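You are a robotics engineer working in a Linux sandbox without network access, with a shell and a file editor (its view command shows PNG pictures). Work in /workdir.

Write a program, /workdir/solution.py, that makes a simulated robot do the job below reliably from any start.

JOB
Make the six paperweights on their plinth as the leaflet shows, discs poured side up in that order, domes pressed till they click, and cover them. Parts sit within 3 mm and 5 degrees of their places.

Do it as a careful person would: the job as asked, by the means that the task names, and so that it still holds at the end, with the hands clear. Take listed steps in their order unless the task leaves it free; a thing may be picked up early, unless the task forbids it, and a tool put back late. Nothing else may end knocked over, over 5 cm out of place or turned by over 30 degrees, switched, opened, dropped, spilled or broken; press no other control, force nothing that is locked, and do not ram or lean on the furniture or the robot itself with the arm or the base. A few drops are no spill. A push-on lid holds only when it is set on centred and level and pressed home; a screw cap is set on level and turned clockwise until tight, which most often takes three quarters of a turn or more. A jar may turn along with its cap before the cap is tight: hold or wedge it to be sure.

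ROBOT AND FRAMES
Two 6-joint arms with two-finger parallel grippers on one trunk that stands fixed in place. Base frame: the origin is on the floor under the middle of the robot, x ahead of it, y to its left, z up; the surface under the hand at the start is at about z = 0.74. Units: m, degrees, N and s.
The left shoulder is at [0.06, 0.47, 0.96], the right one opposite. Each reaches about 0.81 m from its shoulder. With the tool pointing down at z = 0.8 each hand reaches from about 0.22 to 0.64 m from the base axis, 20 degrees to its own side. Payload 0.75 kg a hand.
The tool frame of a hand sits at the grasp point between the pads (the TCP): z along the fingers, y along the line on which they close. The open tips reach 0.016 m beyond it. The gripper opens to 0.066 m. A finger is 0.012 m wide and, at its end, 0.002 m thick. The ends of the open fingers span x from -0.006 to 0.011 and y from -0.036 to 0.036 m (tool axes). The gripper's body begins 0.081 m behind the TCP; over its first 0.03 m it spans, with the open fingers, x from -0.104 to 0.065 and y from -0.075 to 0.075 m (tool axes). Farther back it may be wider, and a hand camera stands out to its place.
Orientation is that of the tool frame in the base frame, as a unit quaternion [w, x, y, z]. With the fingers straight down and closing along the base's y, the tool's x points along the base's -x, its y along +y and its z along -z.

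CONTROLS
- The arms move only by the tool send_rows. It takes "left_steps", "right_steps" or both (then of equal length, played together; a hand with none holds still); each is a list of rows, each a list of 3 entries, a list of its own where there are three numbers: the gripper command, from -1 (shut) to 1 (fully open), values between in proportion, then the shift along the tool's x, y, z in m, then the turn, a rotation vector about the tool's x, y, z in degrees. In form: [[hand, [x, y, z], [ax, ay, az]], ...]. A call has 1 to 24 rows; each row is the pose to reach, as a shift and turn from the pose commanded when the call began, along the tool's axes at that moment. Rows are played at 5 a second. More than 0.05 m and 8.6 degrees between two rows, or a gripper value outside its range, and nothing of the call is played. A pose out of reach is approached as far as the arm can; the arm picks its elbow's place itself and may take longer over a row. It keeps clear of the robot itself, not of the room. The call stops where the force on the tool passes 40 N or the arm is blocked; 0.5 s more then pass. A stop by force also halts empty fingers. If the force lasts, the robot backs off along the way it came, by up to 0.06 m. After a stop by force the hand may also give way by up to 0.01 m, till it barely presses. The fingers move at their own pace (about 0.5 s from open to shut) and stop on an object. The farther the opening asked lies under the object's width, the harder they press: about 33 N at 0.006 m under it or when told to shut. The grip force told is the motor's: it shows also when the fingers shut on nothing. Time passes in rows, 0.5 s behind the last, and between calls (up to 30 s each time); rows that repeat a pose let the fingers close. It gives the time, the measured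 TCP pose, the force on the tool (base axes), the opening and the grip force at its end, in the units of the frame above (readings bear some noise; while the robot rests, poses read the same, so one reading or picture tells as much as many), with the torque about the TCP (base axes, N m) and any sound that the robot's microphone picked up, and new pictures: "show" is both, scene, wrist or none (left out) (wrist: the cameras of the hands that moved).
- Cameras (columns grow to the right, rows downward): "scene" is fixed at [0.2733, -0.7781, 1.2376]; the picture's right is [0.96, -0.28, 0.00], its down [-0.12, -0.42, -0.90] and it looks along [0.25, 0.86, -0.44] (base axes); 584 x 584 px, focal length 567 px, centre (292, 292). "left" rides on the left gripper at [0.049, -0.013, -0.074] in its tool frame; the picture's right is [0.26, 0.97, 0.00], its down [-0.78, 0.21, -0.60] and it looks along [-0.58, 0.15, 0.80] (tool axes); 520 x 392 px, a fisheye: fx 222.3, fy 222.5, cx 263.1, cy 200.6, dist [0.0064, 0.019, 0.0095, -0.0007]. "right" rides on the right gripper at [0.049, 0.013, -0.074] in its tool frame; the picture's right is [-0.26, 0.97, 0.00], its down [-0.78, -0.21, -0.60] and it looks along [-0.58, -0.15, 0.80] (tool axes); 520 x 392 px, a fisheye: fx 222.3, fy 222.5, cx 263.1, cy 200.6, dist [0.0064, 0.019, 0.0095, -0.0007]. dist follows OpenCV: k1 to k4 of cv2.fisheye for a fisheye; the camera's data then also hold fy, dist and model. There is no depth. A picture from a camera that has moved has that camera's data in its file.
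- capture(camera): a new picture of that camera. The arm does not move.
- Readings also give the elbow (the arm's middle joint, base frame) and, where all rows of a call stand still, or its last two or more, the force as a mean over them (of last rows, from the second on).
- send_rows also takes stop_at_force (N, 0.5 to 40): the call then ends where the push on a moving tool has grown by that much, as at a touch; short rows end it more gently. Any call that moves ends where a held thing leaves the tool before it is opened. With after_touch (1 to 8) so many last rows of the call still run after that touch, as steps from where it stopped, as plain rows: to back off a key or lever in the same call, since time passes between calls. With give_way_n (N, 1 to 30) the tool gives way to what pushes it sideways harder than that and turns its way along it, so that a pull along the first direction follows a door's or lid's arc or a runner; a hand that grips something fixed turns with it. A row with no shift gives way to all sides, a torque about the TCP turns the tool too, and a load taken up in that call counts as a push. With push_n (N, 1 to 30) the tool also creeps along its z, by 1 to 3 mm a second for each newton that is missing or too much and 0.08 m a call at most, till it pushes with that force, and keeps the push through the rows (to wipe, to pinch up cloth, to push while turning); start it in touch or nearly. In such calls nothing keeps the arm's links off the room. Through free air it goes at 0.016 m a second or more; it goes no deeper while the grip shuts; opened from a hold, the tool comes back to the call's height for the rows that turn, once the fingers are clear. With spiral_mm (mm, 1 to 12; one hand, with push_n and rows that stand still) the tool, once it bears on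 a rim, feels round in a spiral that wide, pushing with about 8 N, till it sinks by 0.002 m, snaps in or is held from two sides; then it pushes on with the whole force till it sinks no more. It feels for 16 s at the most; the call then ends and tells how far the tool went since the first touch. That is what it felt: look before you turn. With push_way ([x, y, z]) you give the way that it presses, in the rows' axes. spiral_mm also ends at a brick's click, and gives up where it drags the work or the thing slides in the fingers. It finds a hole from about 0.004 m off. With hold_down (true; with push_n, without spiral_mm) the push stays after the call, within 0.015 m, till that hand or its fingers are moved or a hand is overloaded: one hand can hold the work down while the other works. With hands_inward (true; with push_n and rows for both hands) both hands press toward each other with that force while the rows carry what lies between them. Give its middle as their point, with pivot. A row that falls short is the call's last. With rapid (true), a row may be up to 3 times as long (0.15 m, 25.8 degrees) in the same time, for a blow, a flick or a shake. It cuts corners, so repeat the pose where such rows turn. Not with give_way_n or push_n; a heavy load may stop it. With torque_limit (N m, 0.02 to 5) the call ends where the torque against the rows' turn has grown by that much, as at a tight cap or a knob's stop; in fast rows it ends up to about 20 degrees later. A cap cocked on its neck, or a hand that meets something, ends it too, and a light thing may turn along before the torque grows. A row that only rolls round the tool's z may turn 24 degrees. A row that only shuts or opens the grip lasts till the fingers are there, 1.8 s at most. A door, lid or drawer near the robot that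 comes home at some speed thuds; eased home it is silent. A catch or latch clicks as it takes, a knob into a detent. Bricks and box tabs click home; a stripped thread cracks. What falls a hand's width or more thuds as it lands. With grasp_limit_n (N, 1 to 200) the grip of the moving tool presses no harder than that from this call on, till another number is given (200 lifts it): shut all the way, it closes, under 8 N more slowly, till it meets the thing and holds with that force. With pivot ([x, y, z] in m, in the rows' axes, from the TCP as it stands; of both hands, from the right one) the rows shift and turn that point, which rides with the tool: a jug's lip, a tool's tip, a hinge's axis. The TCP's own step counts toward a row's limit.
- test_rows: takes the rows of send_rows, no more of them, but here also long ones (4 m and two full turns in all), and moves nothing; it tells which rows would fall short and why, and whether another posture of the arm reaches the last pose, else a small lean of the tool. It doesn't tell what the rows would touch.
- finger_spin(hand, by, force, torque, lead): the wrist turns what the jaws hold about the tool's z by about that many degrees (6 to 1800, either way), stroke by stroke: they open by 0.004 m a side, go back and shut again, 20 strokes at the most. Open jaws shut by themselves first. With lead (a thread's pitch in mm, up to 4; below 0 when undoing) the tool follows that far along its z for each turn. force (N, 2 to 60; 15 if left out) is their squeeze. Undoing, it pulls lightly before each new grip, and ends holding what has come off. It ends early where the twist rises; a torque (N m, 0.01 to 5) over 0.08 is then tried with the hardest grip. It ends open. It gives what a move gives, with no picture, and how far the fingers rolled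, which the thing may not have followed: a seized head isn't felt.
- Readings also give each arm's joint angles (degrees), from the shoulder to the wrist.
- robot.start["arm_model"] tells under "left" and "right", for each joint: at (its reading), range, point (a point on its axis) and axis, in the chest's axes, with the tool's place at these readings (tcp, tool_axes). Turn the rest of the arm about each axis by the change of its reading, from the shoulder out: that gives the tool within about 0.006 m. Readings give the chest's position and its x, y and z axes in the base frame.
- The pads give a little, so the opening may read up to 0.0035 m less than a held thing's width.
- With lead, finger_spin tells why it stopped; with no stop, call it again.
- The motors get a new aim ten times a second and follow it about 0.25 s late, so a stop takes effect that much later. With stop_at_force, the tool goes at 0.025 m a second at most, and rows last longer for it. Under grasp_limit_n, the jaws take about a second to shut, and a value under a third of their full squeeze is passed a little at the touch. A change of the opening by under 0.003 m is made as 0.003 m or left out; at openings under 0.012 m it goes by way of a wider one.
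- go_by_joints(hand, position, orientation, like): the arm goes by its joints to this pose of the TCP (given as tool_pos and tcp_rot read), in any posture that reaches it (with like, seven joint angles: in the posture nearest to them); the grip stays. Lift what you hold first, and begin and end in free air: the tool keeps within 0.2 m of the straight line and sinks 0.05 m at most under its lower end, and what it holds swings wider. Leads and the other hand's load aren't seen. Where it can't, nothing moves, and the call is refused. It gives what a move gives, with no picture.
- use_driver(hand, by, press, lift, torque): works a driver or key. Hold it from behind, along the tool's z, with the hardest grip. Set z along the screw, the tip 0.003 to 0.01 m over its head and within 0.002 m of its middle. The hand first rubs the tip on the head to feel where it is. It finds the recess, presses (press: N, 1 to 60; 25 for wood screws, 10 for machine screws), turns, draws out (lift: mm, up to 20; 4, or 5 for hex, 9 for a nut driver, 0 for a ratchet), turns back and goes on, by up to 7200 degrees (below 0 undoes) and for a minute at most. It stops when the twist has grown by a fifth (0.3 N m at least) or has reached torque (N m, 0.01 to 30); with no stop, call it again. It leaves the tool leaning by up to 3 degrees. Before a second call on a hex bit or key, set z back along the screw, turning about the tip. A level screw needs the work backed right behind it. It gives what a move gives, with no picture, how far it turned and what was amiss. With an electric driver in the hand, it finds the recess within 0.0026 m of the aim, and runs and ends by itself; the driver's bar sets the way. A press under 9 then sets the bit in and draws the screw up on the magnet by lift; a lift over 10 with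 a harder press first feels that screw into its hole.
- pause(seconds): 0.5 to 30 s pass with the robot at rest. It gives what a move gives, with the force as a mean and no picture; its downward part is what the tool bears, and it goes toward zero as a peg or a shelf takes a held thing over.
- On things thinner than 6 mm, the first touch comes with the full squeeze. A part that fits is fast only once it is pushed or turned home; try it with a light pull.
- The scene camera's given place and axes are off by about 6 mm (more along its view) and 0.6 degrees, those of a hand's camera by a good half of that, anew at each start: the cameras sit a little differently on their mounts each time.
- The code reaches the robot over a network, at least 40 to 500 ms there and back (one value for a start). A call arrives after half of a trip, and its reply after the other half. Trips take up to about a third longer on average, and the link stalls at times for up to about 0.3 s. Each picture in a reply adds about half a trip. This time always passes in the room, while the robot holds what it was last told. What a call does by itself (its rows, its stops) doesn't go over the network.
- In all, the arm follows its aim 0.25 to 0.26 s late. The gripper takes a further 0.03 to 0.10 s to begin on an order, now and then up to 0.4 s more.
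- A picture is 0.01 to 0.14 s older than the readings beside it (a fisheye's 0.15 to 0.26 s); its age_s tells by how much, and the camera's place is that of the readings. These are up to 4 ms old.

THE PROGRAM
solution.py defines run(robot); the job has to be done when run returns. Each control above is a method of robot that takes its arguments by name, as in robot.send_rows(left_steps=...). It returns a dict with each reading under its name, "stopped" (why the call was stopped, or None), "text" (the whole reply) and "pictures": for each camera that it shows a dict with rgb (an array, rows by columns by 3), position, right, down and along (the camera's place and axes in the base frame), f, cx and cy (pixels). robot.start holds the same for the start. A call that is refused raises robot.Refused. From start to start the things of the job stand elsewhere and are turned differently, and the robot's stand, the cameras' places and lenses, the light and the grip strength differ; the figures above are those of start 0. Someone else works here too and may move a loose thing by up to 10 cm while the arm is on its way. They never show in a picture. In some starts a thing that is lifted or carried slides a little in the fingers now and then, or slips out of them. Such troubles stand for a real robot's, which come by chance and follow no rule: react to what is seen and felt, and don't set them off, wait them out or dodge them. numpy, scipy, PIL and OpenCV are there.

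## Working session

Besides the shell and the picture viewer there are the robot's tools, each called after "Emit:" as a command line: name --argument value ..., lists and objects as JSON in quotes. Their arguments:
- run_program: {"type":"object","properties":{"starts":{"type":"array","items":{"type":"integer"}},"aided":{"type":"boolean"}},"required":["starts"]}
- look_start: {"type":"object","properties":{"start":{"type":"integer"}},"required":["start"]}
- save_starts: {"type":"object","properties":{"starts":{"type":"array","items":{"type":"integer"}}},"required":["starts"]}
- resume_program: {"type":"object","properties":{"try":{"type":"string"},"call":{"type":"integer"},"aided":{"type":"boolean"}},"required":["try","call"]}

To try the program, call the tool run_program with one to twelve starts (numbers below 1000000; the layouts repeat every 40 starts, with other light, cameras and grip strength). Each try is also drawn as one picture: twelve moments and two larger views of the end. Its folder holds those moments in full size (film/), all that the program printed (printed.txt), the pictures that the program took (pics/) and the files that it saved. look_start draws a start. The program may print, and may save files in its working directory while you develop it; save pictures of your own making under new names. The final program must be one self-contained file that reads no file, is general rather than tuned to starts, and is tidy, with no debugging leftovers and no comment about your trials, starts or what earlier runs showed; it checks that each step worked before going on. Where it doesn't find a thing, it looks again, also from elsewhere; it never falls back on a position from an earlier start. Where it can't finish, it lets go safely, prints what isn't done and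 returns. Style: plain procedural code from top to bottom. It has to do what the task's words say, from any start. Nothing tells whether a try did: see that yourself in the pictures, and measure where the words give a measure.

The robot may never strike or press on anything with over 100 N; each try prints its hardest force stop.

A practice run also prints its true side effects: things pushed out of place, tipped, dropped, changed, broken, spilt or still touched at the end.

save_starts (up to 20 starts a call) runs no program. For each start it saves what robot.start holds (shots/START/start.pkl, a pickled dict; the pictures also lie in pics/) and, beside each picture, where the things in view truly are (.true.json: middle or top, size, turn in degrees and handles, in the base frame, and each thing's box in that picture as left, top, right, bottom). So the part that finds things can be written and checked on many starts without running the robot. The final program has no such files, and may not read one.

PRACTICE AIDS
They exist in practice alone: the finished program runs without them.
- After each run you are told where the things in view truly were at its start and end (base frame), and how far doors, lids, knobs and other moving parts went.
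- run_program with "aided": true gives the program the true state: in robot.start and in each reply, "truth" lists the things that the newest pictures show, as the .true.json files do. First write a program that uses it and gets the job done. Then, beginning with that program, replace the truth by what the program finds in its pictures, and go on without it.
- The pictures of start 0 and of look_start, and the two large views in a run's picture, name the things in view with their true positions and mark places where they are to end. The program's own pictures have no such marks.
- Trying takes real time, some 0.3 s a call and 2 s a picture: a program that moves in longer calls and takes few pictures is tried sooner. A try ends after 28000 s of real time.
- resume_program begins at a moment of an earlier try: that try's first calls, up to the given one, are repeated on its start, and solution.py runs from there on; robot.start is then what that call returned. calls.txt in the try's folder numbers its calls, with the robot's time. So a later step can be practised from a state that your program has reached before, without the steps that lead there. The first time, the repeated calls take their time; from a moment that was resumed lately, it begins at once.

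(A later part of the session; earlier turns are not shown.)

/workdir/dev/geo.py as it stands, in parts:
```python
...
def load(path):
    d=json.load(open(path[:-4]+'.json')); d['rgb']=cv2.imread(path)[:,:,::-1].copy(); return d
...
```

```bash
cd /workdir; ls -la . dev runs; cat dev/base1.py
```

```text
.:
total 44
drwxr-xr-x  8 agent agent 4096 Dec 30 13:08 .
drwxr-xr-x 22 root  root  4096 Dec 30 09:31 ..
drwxr-xr-x  2 agent agent 4096 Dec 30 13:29 dev
drwxr-xr-x  2 agent agent 4096 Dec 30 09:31 pics
drwxr-xr-x 11 agent agent 4096 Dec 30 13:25 runs
drwxr-xr-x 22 agent agent 4096 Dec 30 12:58 shots
-rw-r--r--  1 agent agent 4639 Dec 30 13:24 solution.py
drwxr-xr-x  3 agent agent 4096 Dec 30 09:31 start0
drwxr-xr-x  2 agent agent 4096 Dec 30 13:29 v

dev:
total 70580
drwxr-xr-x 2 agent agent     4096 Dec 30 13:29 .
drwxr-xr-x 8 agent agent     4096 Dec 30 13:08 ..
-rw-r--r-- 1 agent agent      554 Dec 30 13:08 an1.py
-rw-r--r-- 1 agent agent     1284 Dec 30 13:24 an2.py
-rw-r--r-- 1 agent agent      432 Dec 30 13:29 an3.py
-rw-r--r-- 1 agent agent     2575 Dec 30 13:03 base0.py
-rw-r--r-- 1 agent agent     3904 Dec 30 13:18 base1.py
-rw-r--r-- 1 agent agent      577 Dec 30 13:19 crop.py
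-rw-r--r-- 1 agent agent     1570 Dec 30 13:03 geo.py
-rw-r--r-- 1 agent agent      672 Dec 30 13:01 mont.py
-rw-r--r-- 1 agent agent     2292 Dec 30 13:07 plcal.py
-rw-r--r-- 1 agent agent     3668 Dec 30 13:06 plfit.py
-rw-r--r-- 1 agent agent 36106824 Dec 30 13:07 plfits.pkl
-rw-r--r-- 1 agent agent 36107234 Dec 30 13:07 plfits2.pkl
-rw-r--r-- 1 agent agent     3993 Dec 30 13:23 shape.py

runs:
total 44
drwxr-xr-x 11 agent agent 4096 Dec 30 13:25 .
drwxr-xr-x  8 agent agent 4096 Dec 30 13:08 ..
drwxr-xr-x  3 agent agent 4096 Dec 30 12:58 002_start1
drwxr-xr-x  4 agent agent 4096 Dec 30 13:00 003_start0
drwxr-xr-x  4 agent agent 4096 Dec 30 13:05 004_start5
drwxr-xr-x  4 agent agent 4096 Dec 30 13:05 004_start6
drwxr-xr-x  4 agent agent 4096 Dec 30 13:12 005_start5
drwxr-xr-x  4 agent agent 4096 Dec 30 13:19 006_start6
drwxr-xr-x  4 agent agent 4096 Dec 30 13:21 007_start6
drwxr-xr-x  4 agent agent 4096 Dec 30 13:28 008_start2
drwxr-xr-x  4 agent agent 4096 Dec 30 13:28 008_start9
import numpy as np, pickle, cv2
from scipy.spatial.transform import Rotation as Rot
LOG=open('log.txt','w')
np.set_printoptions(precision=2,suppress=True,linewidth=200)
def say(*a): print(*a,file=LOG,flush=True)
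def quat_R(q):
    return Rot.from_quat([q[1],q[2],q[3],q[0]]).as_matrix()
DOWN=np.diag([-1.,1.,-1.])
def ori(yaw,tilt=0):
    return Rot.from_euler('z',yaw,degrees=True).as_matrix()@Rot.from_euler('y',-tilt,degrees=True).as_matrix()@DOWN
J=[0,1,3,4,5,6]
A={}
def rodr(v): return cv2.Rodrigues(np.asarray(v,float))[0]
def chain(hand,q):
    m=A[hand]['model']; R=np.eye(3); t=np.array([0,0,0.96]); ax=[]; pt=[]
    for j,a in zip(J,q):
        w=np.array(m['axis'][j],float); w/=np.linalg.norm(w); o=np.array(m['point'][j])
        ax.append(R@w); pt.append(R@o+t)
        T=rodr(w*np.radians(a-m['at'][j])); t=t+R@(o-T@o); R=R@T
    p=R@m['tcp']+t; ax=np.array(ax)
    return p,R@A[hand]['R0'],np.radians(np.vstack([np.cross(ax,p-np.array(pt)).T,ax.T]))
def fk(hand,q): return chain(hand,q)[:2]
def ik(hand,p,R,q):
    q=np.array(q,float)
    for _ in range(40):
        a,B,Jm=chain(hand,q); e=np.r_[p-a,Rot.from_matrix(R@B.T).as_rotvec()]
        if np.abs(e).max()<1e-6: break
        s=np.linalg.lstsq(Jm,e,rcond=None)[0]; q+=s/max(1,np.abs(s).max()/15)
    return q
SH={'left':np.array([0.06,0.47]),'right':np.array([0.06,-0.47])}
def radial(hand,p):
    d=np.array(p[:2])-SH[hand]; return np.degrees(np.arctan2(d[1],d[0]))
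log=[]
def read(r):
    for h,a in A.items():
        a['p']=np.array(r[h+'_tool_pos']); a['R']=quat_R(r[h+'_tcp_rot'])
        a['q']=ik(h,a['p'],a['R'],np.array(r[h+'_joint angles'])[J])
def init(robot):
    s=robot.start
    for h in ('left','right'):
        m=s['arm_model'][h]; u,_,vt=np.linalg.svd(np.array(m['tool_axes']).T)
        A[h]=dict(model=m,R0=u@vt,g=1,bias=np.array([0,0.55,-0.2,0,0.1,0]),band=np.array([0.2,0.85,0.5,0.3,0.3,0.3]))
    read(s)
    for a in A.values(): a['qc']=a['q'].copy()
def send(robot,hand,qs,gs,show='none',tag='',**kw):
    a=A[hand]
    for i in range(0,len(qs),24):
        p0,R0=fk(hand,a['qc']); rows=[]
        for q,g in zip(qs[i:i+24],gs[i:i+24]):
            p,R=fk(hand,q); rows.append([float(g),(R0.T@(p-p0)).tolist(),Rot.from_matrix(R0.T@R).as_rotvec(degrees=True).tolist()])
        r=robot.send_rows(**{hand+'_steps':rows},show=show if i+24>=len(qs) else 'none',**kw)
        a['qc']=np.array(q); a['g']=g; read(r)
    r=dict(r); r.update(hand=hand,qc=a['qc'],q=a['q'],tag=tag); log.append(r)
    return r
def go(robot,hand,p,R,g=None,show='none',step=0.025,tag='',learn=True,**kw):
    a=A[hand]; g=a['g'] if g is None else g; p=np.array(p,float)
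    rv=Rot.from_matrix(R@a['R'].T).as_rotvec(); d=p-a['p']
    n=int(max(2,np.ceil(np.linalg.norm(d)/step),np.ceil(np.linalg.norm(rv)/0.1)))
    fr=list(np.arange(1,n+1)/n)
    if np.linalg.norm(d)/n>0.008: fr=fr[:-1]+[1-0.4/n,1-0.12/n,1]
    q=a['q']; qc=a['qc']; qs=[]; q0=q
    for f in fr:
        q=ik(hand,a['p']+d*f,rodr(rv*f)@a['R'],q); way=np.sign(q-q0)*(abs(q-q0)>0.03)
        qc=np.where(way!=0,q-a['bias']+way*a['band'],qc); q0=np.where(way!=0,q,q0); qs.append(qc)
    qb=a['q']; r=send(robot,hand,qs,[g]*len(qs),show=show,tag=tag,**kw)
    r['qd']=q; r['qb']=qb; r['pd']=p
    say(len(log)-1,tag,hand,np.round(p*1000),'err',np.round((R*[-1,1,-1]).T@(a['p']-p)*1000,1),'dq',a['q']-q,r['stopped'] or '',r[hand+'_contact_force'],r[hand+'_opening'],r[hand+'_gripper_force'],[l for l in r['text'].split('\n') if 'sound' in l or 'hear' in l] or '')
    return r
def grip(robot,hand,g,show='none',tag='',**kw):
    r=send(robot,hand,[A[hand]['qc']]*2,[g]*2,show=show,tag=tag,**kw)
    say(len(log)-1,tag,'grip',g,r[hand+'_opening'],r[hand+'_gripper_force'],A[hand]['p']*1000,r['stopped'] or '')
    return r
def save(robot):
    pickle.dump((robot.start,log),open('log.pkl','wb'))
def truth(r,name): return [t for t in r['truth'] if name in t['name']]
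```

```bash
cd /workdir; cat dev/geo.py dev/plfit.py dev/plcal.py dev/shape.py dev/mont.py dev/crop.py
```

```text
import numpy as np, cv2, json
from scipy.spatial.transform import Rotation as Rot
from scipy.optimize import least_squares
from scipy import ndimage as ndi
def load(path):
    d=json.load(open(path[:-4]+'.json')); d['rgb']=cv2.imread(path)[:,:,::-1].copy(); return d
def camR(c):
    M=np.array([c['right'],c['down'],c['along']],float).T
    u,s,vt=np.linalg.svd(M); return u@vt
def proj_cam(c,P):
    P=np.asarray(P,float)
    if 'dist' not in c:
        return np.stack([c['f']*P[...,0]/P[...,2]+c['cx'],c['f']*P[...,1]/P[...,2]+c['cy']],-1)
    r=np.hypot(P[...,0],P[...,1])+1e-12; th=np.arctan2(r,P[...,2]); k=c['dist']; t2=th*th
    d=th*(1+t2*(k[0]+t2*(k[1]+t2*(k[2]+t2*k[3]))))/r
    return np.stack([c['f']*d*P[...,0]+c['cx'],c['fy']*d*P[...,1]+c['cy']],-1)
def ray_cam(c,uv):
    uv=np.asarray(uv,float)
    x=(uv[...,0]-c['cx'])/c['f']; y=(uv[...,1]-c['cy'])/c.get('fy',c['f'])
    if 'dist' not in c:
        v=np.stack([x,y,np.ones_like(x)],-1); return v/np.linalg.norm(v,axis=-1,keepdims=True)
    d=np.hypot(x,y)+1e-12; th=d.copy(); k=c['dist']
    for _ in range(12):
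        t2=th*th; th=d/(1+t2*(k[0]+t2*(k[1]+t2*(k[2]+t2*k[3]))))
    return np.stack([np.sin(th)*x/d,np.sin(th)*y/d,np.cos(th)],-1)
def proj(c,P):
    return proj_cam(c,(np.asarray(P)-np.array(c['position']))@camR(c))
def ortho(c,centre,half,res,z):
    g=np.arange(-half,half,res)
    X,Y=np.meshgrid(g,g,indexing='ij')
    P=np.stack([centre[0]-X,centre[1]-Y,np.full_like(X,z)],-1)
    uv=proj(c,P).astype(np.float32)
    return cv2.remap(c['rgb'],uv[...,0],uv[...,1],cv2.INTER_CUBIC)
from geo import *
import pickle,glob,sys
def model(par):
    a,b,px,py,r=par
    P=[];N=[];K=[]
    for s in (-1,1):
        for t in np.linspace(-0.95,0.95,40): P.append([t*a,s*b,0]);N.append([0,-s,0]);K.append(0)
        for t in np.linspace(-0.93,0.93,26): P.append([s*a,t*b,0]);N.append([-s,0,0]);K.append(0)
    for i in (-1,0,1):
        for j in (-.5,.5):
            for t in np.arange(32)*np.pi/16:
                P.append([i*px+r*np.cos(t),j*py+r*np.sin(t),0]);N.append([np.cos(t),np.sin(t),0]);K.append(1)
    return np.array(P),np.array(N),np.array(K)
def edges(c,g,R,t,par,rng):
    P,N,K=model(par)
    uv=proj_cam(c,P@R.T+t); T=np.cross(N,[0,0,1.])
    d=proj_cam(c,(P+T*1e-4)@R.T+t)-uv; n=np.stack([-d[:,1],d[:,0]],1); n/=np.linalg.norm(n,axis=1)[:,None]
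    n*=np.sign(((proj_cam(c,(P+N*1e-4)@R.T+t)-uv)*n).sum(1))[:,None]
    s=np.arange(-rng-1,rng+1.01,0.25)
    pts=uv[:,None]+s[None,:,None]*n[:,None]
    v=ndi.map_coordinates(g,[pts[...,1],pts[...,0]],order=1,cval=0)
    gr=(v[:,8:]-v[:,:-8]); hi=v[:,8:]; ss=s[4:-4]
    sc=gr*(hi>0.6*np.percentile(g,97))
    k=sc.argmax(1); i=np.arange(len(k))
    ok=(sc[i,k]>np.where(K==1,8,30))&(k>0)&(k<len(ss)-1)&(c['free'][np.clip(uv[:,1].astype(int),0,391),np.clip(uv[:,0].astype(int),0,519)])
    return uv+ss[k][:,None]*n,n,ok,K
def fit(c,R,t,par,rngs=(14,10,7,4,3,2,2)):
    g=cv2.GaussianBlur(c['rgb'].astype(np.float32).mean(2),(0,0),0.6)
    P,N,K=model(par)
    for rng in rngs:
        e,n,ok,K=edges(c,g,R,t,par,rng)
        if ok.sum()<20: return None
        def res(x):
            return ((proj_cam(c,P[ok]@(Rot.from_rotvec(x[:3]).as_matrix()@R).T+t+x[3:])-e[ok])*n[ok]).sum(1)
        x=least_squares(res,np.zeros(6),loss='cauchy',f_scale=rng/5,x_scale=[.01]*3+[.001]*3).x
        R=Rot.from_rotvec(x[:3]).as_matrix()@R; t=t+x[3:]
    e,n,ok,K=edges(c,g,R,t,par,2)
    r=((proj_cam(c,P@R.T+t)-e)*n).sum(1)
    return R,t,e,n,ok,r
def free_mask(cs):
    m=np.max([c['rgb'].mean(2) for c in cs],0)<95
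    return ~ndi.binary_dilation(ndi.binary_opening(m,iterations=2),iterations=5)
if __name__=='__main__':
    par=[0.098,0.065,0.066,0.062,0.022]
    out=[]
    for s in (5,6):
        st,log=pickle.load(open(f'../runs/004_start{s}/log.pkl','rb'))
        pl=[t for t in st['truth'] if 'plinth' in t['name']][0]
        Rp=Rot.from_euler('z',pl['yaw'],degrees=True).as_matrix(); tp=np.r_[pl['centre'][:2],0.765]
        for hand in ('left','right'):
            L=[r for r in log if r['tag']=='view' and r['hand']==hand]
            fm=free_mask([r['pictures'][hand] for r in L]); prev=(np.eye(3),np.zeros(3))
            for r in L:
                c=r['pictures'][hand]; c['free']=fm; C=camR(c)
                R0=C.T@Rp; t0=C.T@(tp-c['position'])
                best=None
                for k in range(8):
                    D=prev[0] if k==0 else Rot.from_rotvec(np.random.randn(3)*0.03).as_matrix()
                    f=fit(c,D@R0,D@t0+(prev[1] if k==0 else 0),par)
                    if f is None: continue
                    sc=(f[4]&(abs(f[5])<1)).sum()
                    if best is None or sc>best[0]: best=(sc,f)
                f=best[1]; D=f[0]@R0.T; prev=(D,f[1]-D@t0)
                Ct=Rp@f[0].T; pt=tp-Ct@f[1]
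                tcp=pt+Ct@C.T@(np.array(r[hand+'_tool_pos'])-c['position'])
                print(s,hand,best[0],f[4].sum(),'rms %.2f'%np.sqrt(np.mean(f[5][f[4]]**2)),'rot(tool)',np.round(quat:=Rot.from_matrix(r['cmd'][1].T@Ct@C.T@r['cmd'][1]).as_rotvec(degrees=True),1),'cam',np.round((pt-c['position'])*1000,1),'tcp',np.round((tcp-r[hand+'_tool_pos'])*1000,1))
                out.append((s,hand,r,f,Rp,tp))
    pickle.dump(out,open('plfits.pkl','wb'))
from plfit import *
from scipy.sparse import lil_matrix
out=pickle.load(open('plfits.pkl','rb'))
par=np.array([0.098,0.065,0.066,0.062,0.022])
fits=[o[3] for o in out]
keys=sorted(set((o[0],o[1]) for o in out))
intr=np.zeros((len(keys),4))
def cam(o,intr):
    c=dict(o[2]['pictures'][o[1]]); d=intr[keys.index((o[0],o[1]))]
    c['f']+=d[0]; c['fy']+=d[0]; c['cx']+=d[1]; c['cy']+=d[2]; c['dist']=c['dist']+[d[3]*0.01,0,0,0]; return c
for it in range(4):
    n=len(out); K=model(par)[2]
    def res(x):
        p=np.r_[par[:2]+x[:2]*1e-3,0.066,par[3:]+x[2:4]*1e-3]; P,N,K=model(p); r=[]
        I=x[6:6+4*len(keys)].reshape(-1,4)*(it>=2)+intr
        for i,(o,f) in enumerate(zip(out,fits)):
            y=x[6+4*len(keys)+6*i:][:6]; ok=f[4]
            r.append(((proj_cam(cam(o,I),P[ok]@(Rot.from_rotvec(y[:3]*0.01).as_matrix()@f[0]).T+f[1]+y[3:]*1e-3)-f[2][ok])*f[3][ok]).sum(1)+np.where(K[ok]==0,x[4],x[5]))
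        return np.concatenate(r)
    m=6+4*len(keys); S=lil_matrix((sum(f[4].sum() for f in fits),m+6*n)); k=0
    for i,f in enumerate(fits):
        c=f[4].sum(); S[k:k+c,:m]=1; S[k:k+c,m+6*i:m+6*i+6]=1; k+=c
    x=np.zeros(m+6*n)
    from scipy.optimize._numdiff import approx_derivative
    for _ in range(6):
        r=res(x); Jm=approx_derivative(res,x,sparsity=S,method='2-point',abs_step=1e-4); w=1/(1+(r/0.4)**2)
        A=(Jm.T@Jm.multiply(w[:,None])).toarray(); x-=np.linalg.solve(A+1e-3*np.eye(len(x)),Jm.T@(w*r))
    par=np.r_[par[:2]+x[:2]*1e-3,0.066,par[3:]+x[2:4]*1e-3]; intr=intr+x[6:m].reshape(-1,4)*(it>=2)
    print(par,x[4:6],np.median(abs(res(x))),'\n',intr.round(2))
    for i,(o,f) in enumerate(zip(out,fits)):
        y=x[m+6*i:][:6]
        fits[i]=fit(cam(o,intr),Rot.from_rotvec(y[:3]*0.01).as_matrix()@f[0],f[1]+y[3:]*1e-3,par,(5,3,2))
for o,f in zip(out,fits):
    s,hand,r,_,Rp,tp=o; c=r['pictures'][hand]; C=camR(c)
    Ct=Rp@f[0].T; pt=tp-Ct@f[1]
    tcp=pt+Ct@C.T@(np.array(r[hand+'_tool_pos'])-c['position'])
    print(s,hand,f[4].sum(),'med %.2f'%np.median(abs(f[5][f[4]])),'rot(tool)',np.round(Rot.from_matrix(r['cmd'][1].T@Ct@C.T@r['cmd'][1]).as_rotvec(degrees=True),1),'tcp',np.round((tcp-r[hand+'_tool_pos'])*1000,1),np.round(r['qm']-r['qc'],1))
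pickle.dump([(o[0],o[1],o[2],f,o[4],o[5]) for o,f in zip(out,fits)],open('plfits2.pkl','wb'))
from geo import *
import sys
# radial brightness structure of the parts, seen through a fitted pose
def circ(r,z,n=72):
    a=np.arange(n)*2*np.pi/n; return np.stack([r*np.cos(a),r*np.sin(a),np.full(n,z)],1)*1e-3
def draw(c,t,R,circles,S=7,half=62):
    u0=proj_cam(c,t+R@[0,0,0.01]).round().astype(int)-half
    im=cv2.resize(c['rgb'][u0[1]:u0[1]+2*half,u0[0]:u0[0]+2*half],None,fx=S,fy=S,interpolation=cv2.INTER_CUBIC)
    for (r,z),col in zip(circles,[(255,0,0),(0,255,0),(0,0,255),(255,0,255),(0,255,255),(255,255,0),(0,0,0)]):
        for p in (proj_cam(c,circ(r,z,48)@R.T+t)-u0+0.5)*S: cv2.circle(im,tuple(p.astype(int)),1,col,-1)
    return im[::-1,::-1]
def grads(c,s):
    g=cv2.GaussianBlur(c['rgb'].astype(np.float32),(0,0),s)
    return cv2.Sobel(g,-1,1,0,ksize=3)/8,cv2.Sobel(g,-1,0,1,ksize=3)/8
def inside(prof,P):
    r=np.hypot(P[...,0],P[...,1])*1e3; z=P[...,2]*1e3; o=np.zeros(r.shape,bool)
    for r0,r1,z0,z1 in prof: o|=(r>r0+.15)&(r<r1-.15)&(z>z0+.15)&(z<z1-.15)
    return o
def vis(prof,P,eye):
    d=eye-P; d/=np.linalg.norm(d,axis=1)[:,None]
    return ~inside(prof,P[:,None]+d[:,None]*np.arange(0.3,45,0.5)[None,:,None]*1e-3).any(1)
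def score(c,G,t,R,circles,V):
    tot=0
    for (r,z),v in zip(circles,V):
        uv=proj_cam(c,circ(r,z)@R.T+t); d=np.roll(uv,-1,0)-np.roll(uv,1,0); n=np.stack([-d[:,1],d[:,0]],1)/np.linalg.norm(d,axis=1)[:,None]
        s=[np.stack([ndi.map_coordinates(g[...,k],[uv[v,1],uv[v,0]],order=1) for k in range(3)],1) for g in G]
        m=np.linalg.norm(s[0]*n[v,:1]+s[1]*n[v,1:],axis=1); tot+=np.sqrt(m+1).sum()
    return tot
from scipy.optimize import minimize
def poseR(c,x): return camR(c).T@Rot.from_rotvec([x[3]*0.01,x[4]*0.01,0]).as_matrix()
def fitviews(files,centre,shape,par,fixed):
    cs=[load(f) for f in files]
    for c in cs: c['f']+=1.4; c['fy']+=1.4; c['cy']+=1.5
    xs=[]
    for c in cs:
        t=camR(c).T@(centre+[-.002,-.002,-.003]-c['position']); R=camR(c).T
        circles,prof=shape(par); V=[vis(prof,circ(*k),-R.T@t) for k in circles]; G=grads(c,1.2)
        best=max((score(c,G,t+d,R,circles,V),tuple(d)) for d in [np.array([a,b,0])*1e-3 for a in range(-7,8) for b in range(-7,8)])
        xs.append(np.r_[(t+best[1])*1e3,0,0])
    Gs=[grads(c,0.6) for c in cs]
    for it in range(4):
        circles,prof=shape(par); Vs=[[vis(prof,circ(*k),-poseR(c,x).T@x[:3]*1e-3) for k in circles] for c,x in zip(cs,xs)]
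        for i,c in enumerate(cs):
            cand=[minimize(lambda x:-score(c,Gs[i],x[:3]*1e-3,poseR(c,x),circles,Vs[i])+0.3*(x[3:]@x[3:]),xs[i]*np.r_[[k]*3,1,1],method='Nelder-Mead',options=dict(initial_simplex=xs[i]*np.r_[[k]*3,1,1]+np.vstack([np.zeros(5),np.eye(5)*0.6]),xatol=0.03,fatol=0.1)) for k in ((0.96,1,1.04) if it==0 else (1,))]
            xs[i]=min(cand,key=lambda r:r.fun).x
        for k in range(len(par)):
            if k in fixed: continue
            vals=par[k]+np.arange(-1.2,1.21,0.05)
            sc=[sum(score(c,G,x[:3]*1e-3,poseR(c,x),shape(np.r_[par[:k],v,par[k+1:]])[0],V) for c,G,x,V in zip(cs,Gs,xs,Vs)) for v in vals]
            par[k]=vals[np.argmax(sc)]
        print(par.round(2))
    for c,x in zip(cs,xs): print(((camR(c)@x[:3]*1e-3+c['position']-centre)*1e3).round(1),(x[3:]*0.573).round(1))
    return [draw(c,x[:3]*1e-3,poseR(c,x),shape(par)[0],S=4) for c,x in zip(cs,xs)]
if __name__=='__main__':
    P='../runs/006_start6/pics/'
    def sett(p):
        R,zs,rn,zt,ri,zf=p
        return [(R,0),(R,zs),(rn,zs),(rn,zt),(ri,zt),(ri,zf)],[(-1,R,0,zf),(ri,R,0,zs),(ri,rn,0,zt)]
    a=fitviews([P+f'{n:03d}_left.png' for n in (4,5,6,7,9,10)],np.array([0.413,0.28,0.749]),sett,np.array([21,12,18,18,16.2,11.]),[0])
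    def dome(p):
        R,z1,r2,z2=p
        return [(R,0),(R,z1),(r2,z2)],[(r2,R,0,z1)]
    b=fitviews([P+f'{n:03d}_left.png' for n in (14,15,17,18,19,20)],np.array([0.432,0.418,0.749]),dome,np.array([21.75,11,17.5,12.]),[0])
    cv2.imwrite('../v/a.png',np.vstack([np.hstack(a[:1]+a[2:4]+a[5:]),np.hstack(b[:1]+b[2:4]+b[5:])])[:,:,::-1])
import sys,cv2,numpy as np
# usage: mont.py out scale ncols files...
out=sys.argv[1]; sc=float(sys.argv[2]); nc=int(sys.argv[3]); ims=[]
for f in sys.argv[4:]:
    im=cv2.imread(f)
    if 'left' in f or 'right' in f: im=im[::-1,::-1]
    im=cv2.resize(im,(int(520*sc),int(392*sc)) if im.shape[0]==392 else (int(392*sc),int(392*sc)),interpolation=cv2.INTER_CUBIC if sc>1 else cv2.INTER_AREA)
    c=np.zeros((int(392*sc),int(520*sc),3),np.uint8); c[:,:im.shape[1]]=im
    cv2.putText(c,f.split('/')[-1][:-4],(3,14),0,0.5,(0,255,255),1); ims.append(c)
while len(ims)%nc: ims.append(ims[0]*0)
cv2.imwrite(out,np.vstack([np.hstack(ims[i:i+nc]) for i in range(0,len(ims),nc)]))
import sys,cv2,numpy as np
# usage: crop.py out scale ncols x0 y0 w h files...  (coordinates in the turned picture)
out=sys.argv[1]; sc=float(sys.argv[2]); nc,x0,y0,w,h=map(int,sys.argv[3:8]); ims=[]
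for f in sys.argv[8:]:
    im=cv2.imread(f)
    if 'scene' not in f: im=im[::-1,::-1]
    c=cv2.resize(im[y0:y0+h,x0:x0+w],None,fx=sc,fy=sc,interpolation=cv2.INTER_CUBIC)
    cv2.putText(c,f.split('/')[-1][:-4],(3,14),0,0.5,(0,255,255),1); ims.append(c)
while len(ims)%nc: ims.append(ims[0]*0)
cv2.imwrite(out,np.vstack([np.hstack(ims[i:i+nc]) for i in range(0,len(ims),nc)]))
```

```bash
cd /workdir; ls shots/0 shots/0/pics runs/006_start6/pics | head -80; python3 -c "
import pickle
s=pickle.load(open('shots/0/start.pkl','rb'))
print(s.keys()); print(s['text'][:1500]); print({k:(v if k!='rgb' else v.shape) for k,v in s['pictures']['left'].items()})
"; cat shots/0/pics/000_scene.true.json | head -c 1500
```

```text
runs/006_start6/pics:
000_left.json
000_left.png
000_right.json
000_right.png
000_scene.json
000_scene.png
004_left.json
004_left.png
005_left.json
005_left.png
006_left.json
006_left.png
007_left.json
007_left.png
009_left.json
009_left.png
010_left.json
010_left.png
011_left.json
011_left.png
014_left.json
014_left.png
015_left.json
015_left.png
017_left.json
017_left.png
018_left.json
018_left.png
019_left.json
019_left.png
020_left.json
020_left.png

shots/0:
pics
start.pkl

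shots/0/pics:
000_left.json
000_left.png
000_left.true.json
000_right.json
000_right.png
000_right.true.json
000_scene.json
000_scene.png
000_scene.true.json
dict_keys(['stopped', 'text', 'clock', 'left_tool_pos', 'left_tcp_rot', 'left_contact_force', 'left_wrist_torque', 'left_opening', 'left_gripper_force', 'left_joint angles', 'left_elbow', 'right_tool_pos', 'right_tcp_rot', 'right_contact_force', 'right_wrist_torque', 'right_opening', 'right_gripper_force', 'right_joint angles', 'right_elbow', 'chest position', 'chest axes', 'pictures', 'arm_model'])
clock: 0.0
left_tool_pos: [0.276, 0.0837, 1.0523]
left_tcp_rot: [-0.005, 0.003, 1.0, 0.007]
left_contact_force: [-0.6, 1.2, -1.0]
left_wrist_torque: [0.0, -0.04, 0.02]
left_opening: 0.066
left_gripper_force: 0.1
left_joint angles: [60.7, 17.5, 0.0, 68.0, 0.1, 95.5, 60.5]
left_elbow: [0.132, 0.342, 1.2279]
right_tool_pos: [0.3099, -0.1691, 1.0672]
right_tcp_rot: [-0.005, -0.003, 1.0, -0.005]
right_contact_force: [0.1, 0.1, -0.1]
right_wrist_torque: [0.04, -0.01, 0.01]
right_opening: 0.066
right_gripper_force: 0.0
right_joint angles: [50.2, 6.8, 0.0, 80.1, 0.1, 94.0, 49.9]
right_elbow: [0.12, -0.397, 1.2508]
chest position: [-0.0, -0.0, 0.96]
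chest axes: [[1.0, -0.0002, 0.0], [0.0002, 1.0, 0.0], [0.0, 0.0, 1.0]]
{'position': array([0.2287, 0.07  , 1.1259]), 'right': array([-0.25  ,  0.9682,  0.0134]), 'down': array([0.782 , 0.1936, 0.5925]), 'along': array([ 0.571 ,  0.1586, -0.8055]), 'f': 222.3, 'cx': 263.1, 'cy': 200.6, 'fy': 222.5, 'dist': array([ 0.0064,  0.019 ,  0.0095, -0.0007]), 'model': 'fisheye', 'age_s': 0.196, 'rgb': (392, 520, 3)}
{"time_s": 0.0, "things": [{"name": "slate plinth", "centre": [0.523, 0.032, 0.752], "size": [0.216, 0.15, 0.025], "yaw": 6.0, "tilt": 0, "foot_top_z": [0.74, 0.765], "box": [233, 297, 382, 369]}, {"name": "metal setting", "centre": [0.453, 0.274, 0.758], "size": [0.042, 0.042, 0.018], "yaw": -90.0, "tilt": 0, "foot_top_z": [0.749, 0.767], "box": [228, 267, 249, 283]}, {"name": "teal poured disc", "centre": [0.443, -0.295, 0.759], "size": [0.03, 0.03, 0.007], "yaw": -88.0, "tilt": 0, "foot_top_z": [0.756, 0.763], "box": [311, 453, 336, 475]}, {"name": "metal setting", "centre": [0.418, 0.2, 0.758], "size": [0.042, 0.042, 0.018], "yaw": -96.0, "tilt": 0, "foot_top_z": [0.749, 0.767], "box": [217, 284, 239, 301]}, {"name": "orange poured disc", "centre": [0.501, -0.293, 0.759], "size": [0.03, 0.03, 0.007], "yaw": -88.0, "tilt": 0, "foot_top_z": [0.756, 0.763], "box": [355, 443, 380, 464]}, {"name": "metal setting", "centre": [0.525, 0.274, 0.758], "size": [0.042, 0.042, 0.018], "yaw": -90.0, "tilt": 0, "foot_top_z": [0.749, 0.767], "box": [262, 263, 282, 278]}, {"name": "purple poured disc", "centre": [0.439, -0.171, 0.759], "size": [0.03, 0.03, 0.007], "yaw": -88.0, "tilt": 0, "foot_top_z": [0.756, 0.763], "box": [280, 395, 302, 412]}, {"name": "metal setting", "centre": [0.525, 0.202, 0.758], "size": [0.042, 0.042, 0.018], "yaw": -90.0, "tilt": 0, "foot_top_z": [0.749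, 0.767], "box": [271, 277, 292, 293]}, {"name": "yellow poured disc", "centre": [0.499, -0.231, 0.759], "size
```

View /workdir/start0/pics/000_scene.png

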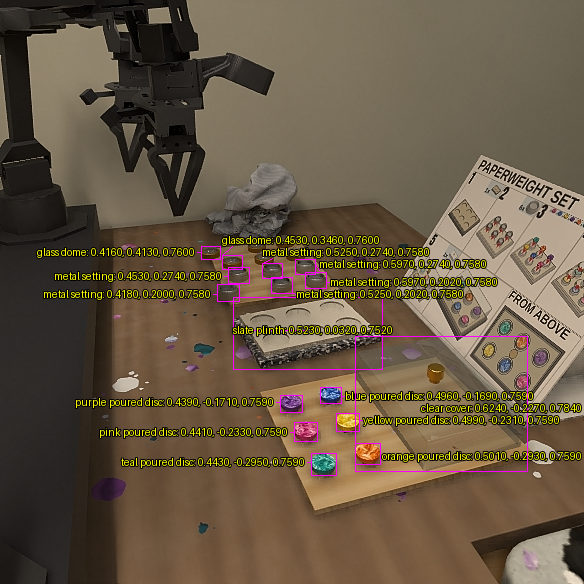

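```bash
cd /workdir; python3 dev/mont.py v/a.png 0.95 3 runs/006_start6/pics/0{04,06,09,10,11,14,17,19,20}_left.png; ls runs/007_start6/pics/*.png; python3 dev/mont.py v/b.png 0.95 3 $(ls runs/007_start6/pics/*_right.png | sed -n 2,13p)
```

```text
runs/007_start6/pics/000_left.png
runs/007_start6/pics/000_right.png
runs/007_start6/pics/000_scene.png
runs/007_start6/pics/005_right.png
runs/007_start6/pics/006_right.png
runs/007_start6/pics/008_right.png
runs/007_start6/pics/009_right.png
runs/007_start6/pics/010_right.png
runs/007_start6/pics/012_right.png
runs/007_start6/pics/013_right.png
runs/007_start6/pics/014_right.png
runs/007_start6/pics/016_right.png
runs/007_start6/pics/017_right.png
runs/007_start6/pics/018_right.png
runs/007_start6/pics/023_left.png
runs/007_start6/pics/023_scene.png
runs/007_start6/pics/024_left.png
runs/007_start6/pics/024_scene.png
runs/007_start6/pics/025_left.png
runs/007_start6/pics/025_scene.png
runs/007_start6/pics/027_left.png
runs/007_start6/pics/027_scene.png
runs/007_start6/pics/029_left.png
runs/007_start6/pics/029_scene.png
runs/007_start6/pics/030_left.png
runs/007_start6/pics/030_scene.png
runs/007_start6/pics/032_left.png
runs/007_start6/pics/032_scene.png
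```

View /workdir/v/a.png

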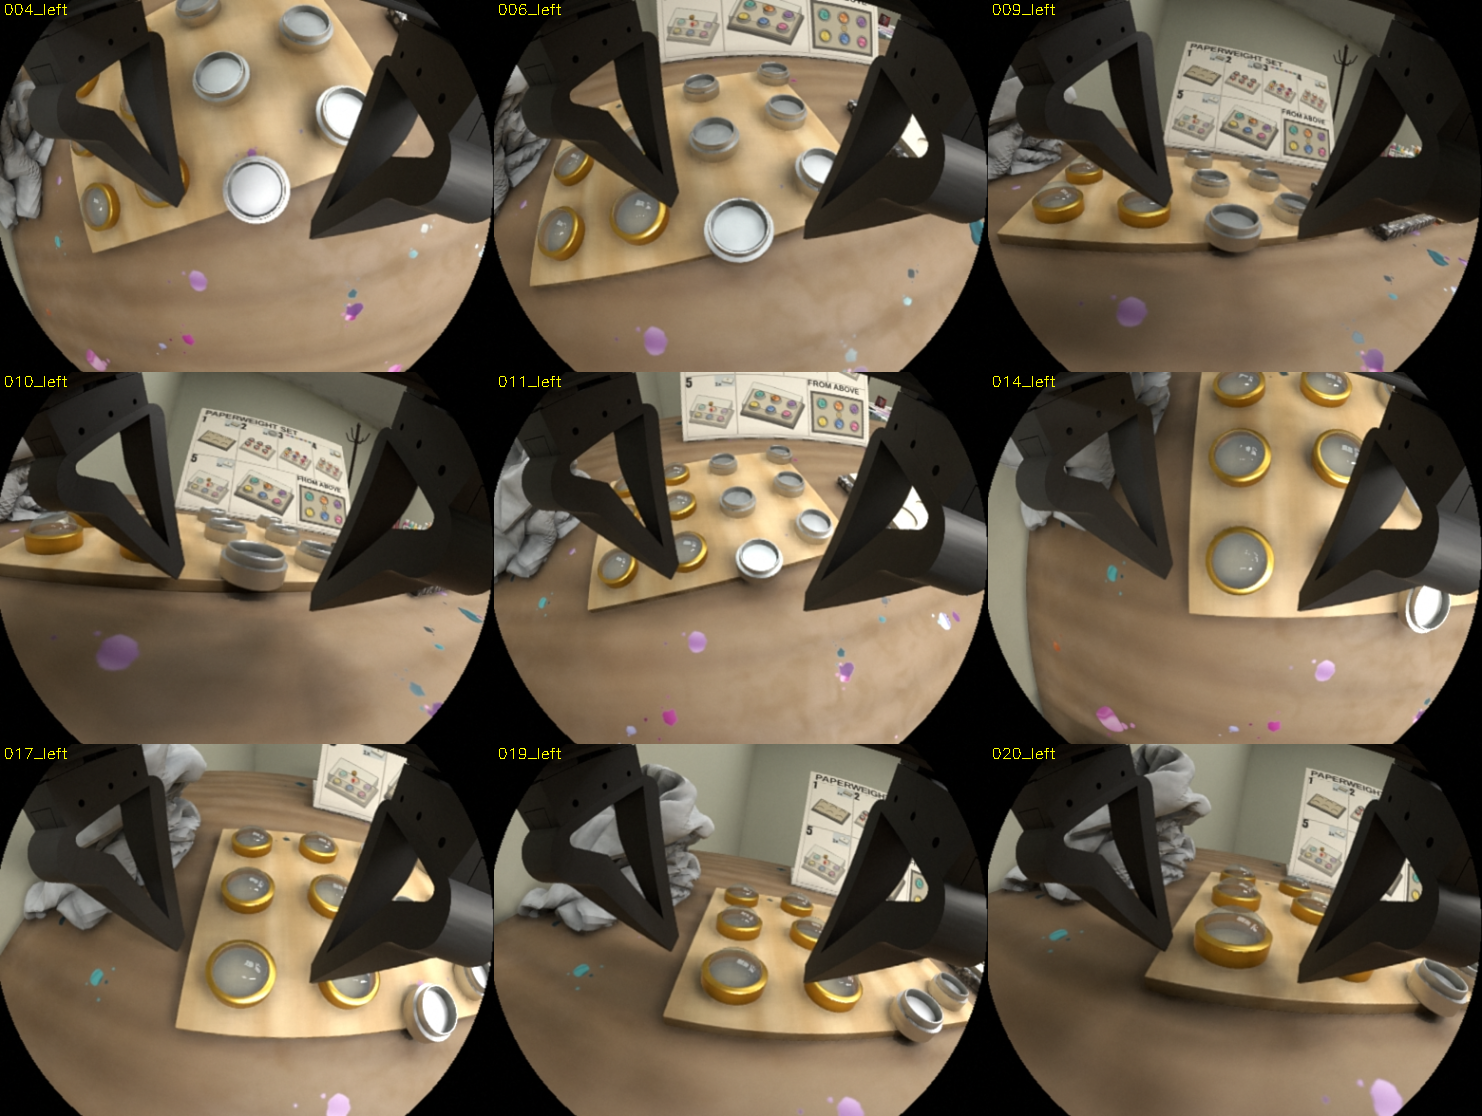

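View /workdir/v/b.png

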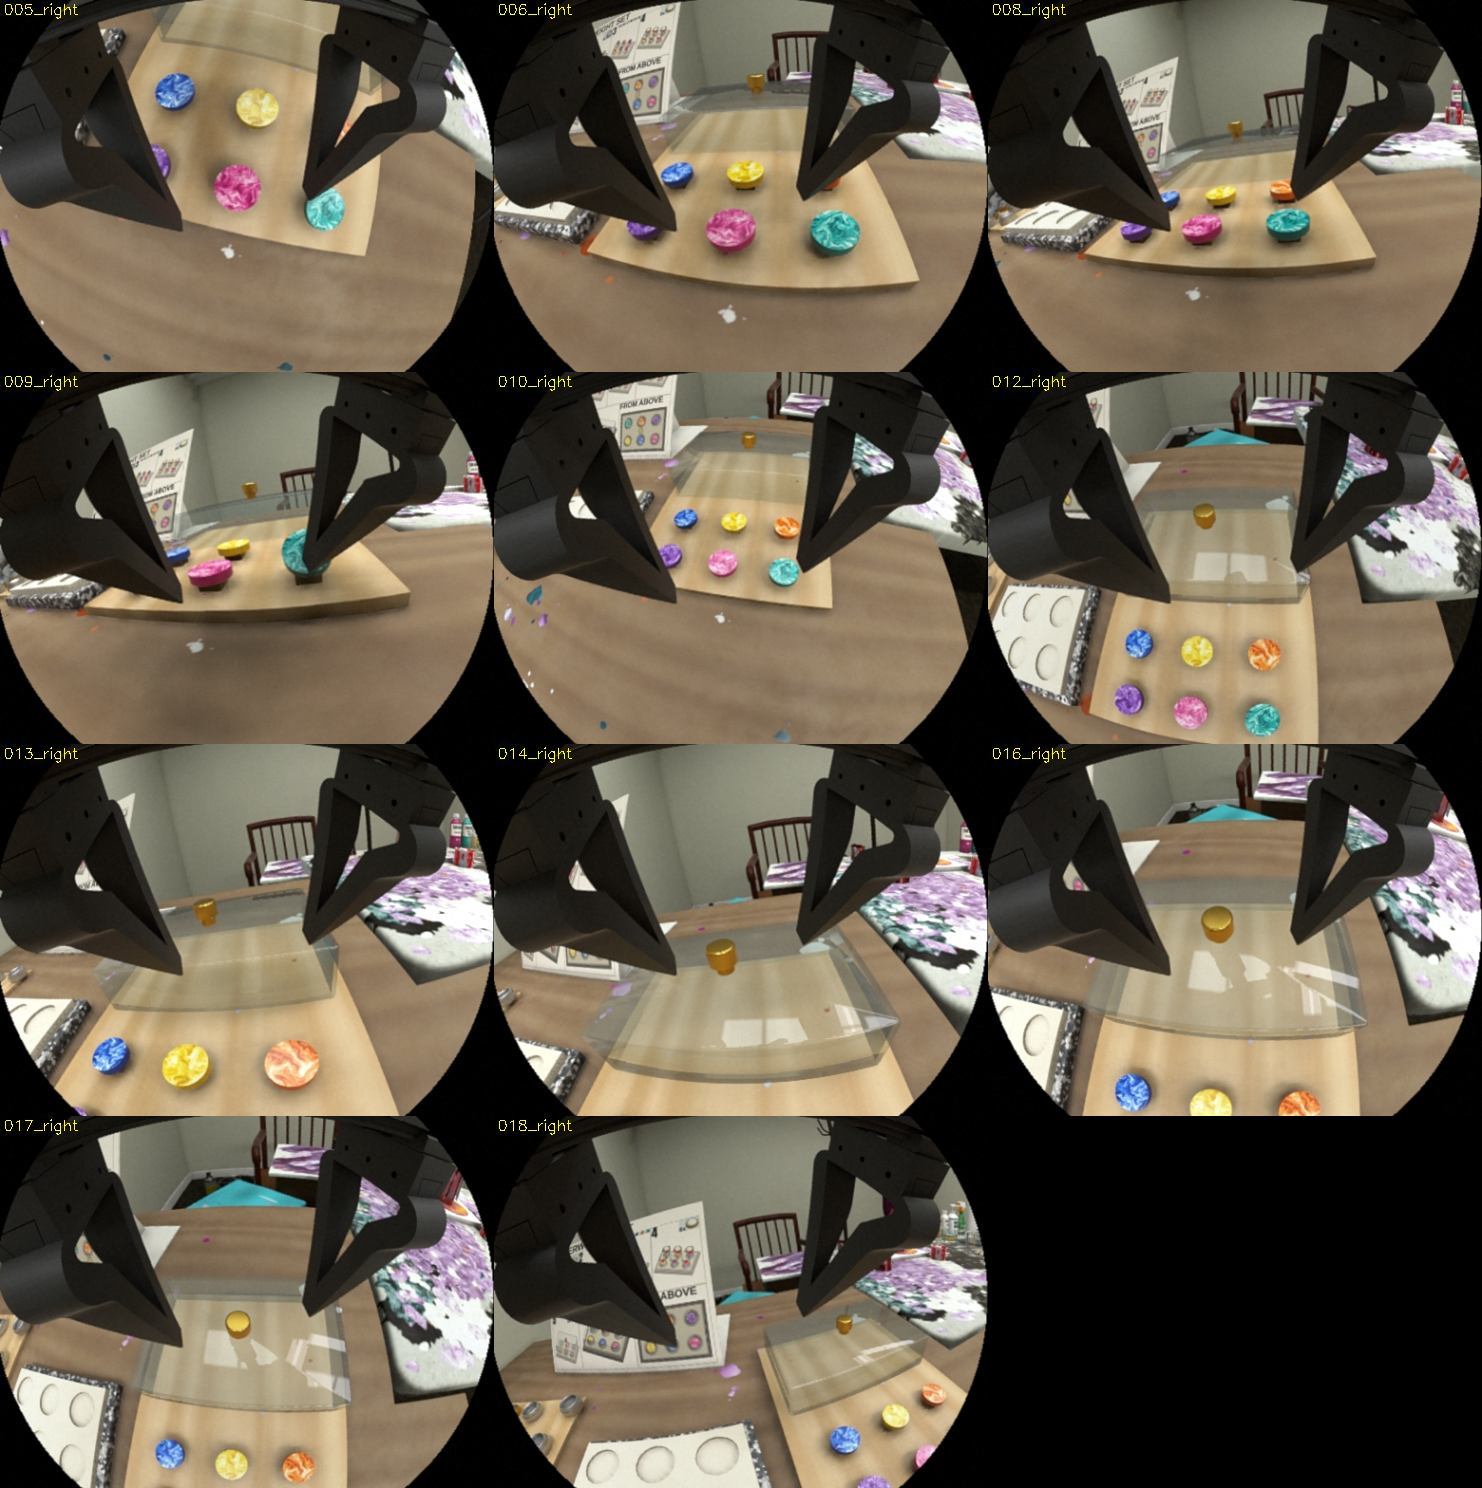

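```bash
cd /workdir
python3 dev/crop.py v/a.png 2.2 2 100 90 340 260 runs/007_start6/pics/0{23,24,25,27}_left.png
```

```text
(no output)
```

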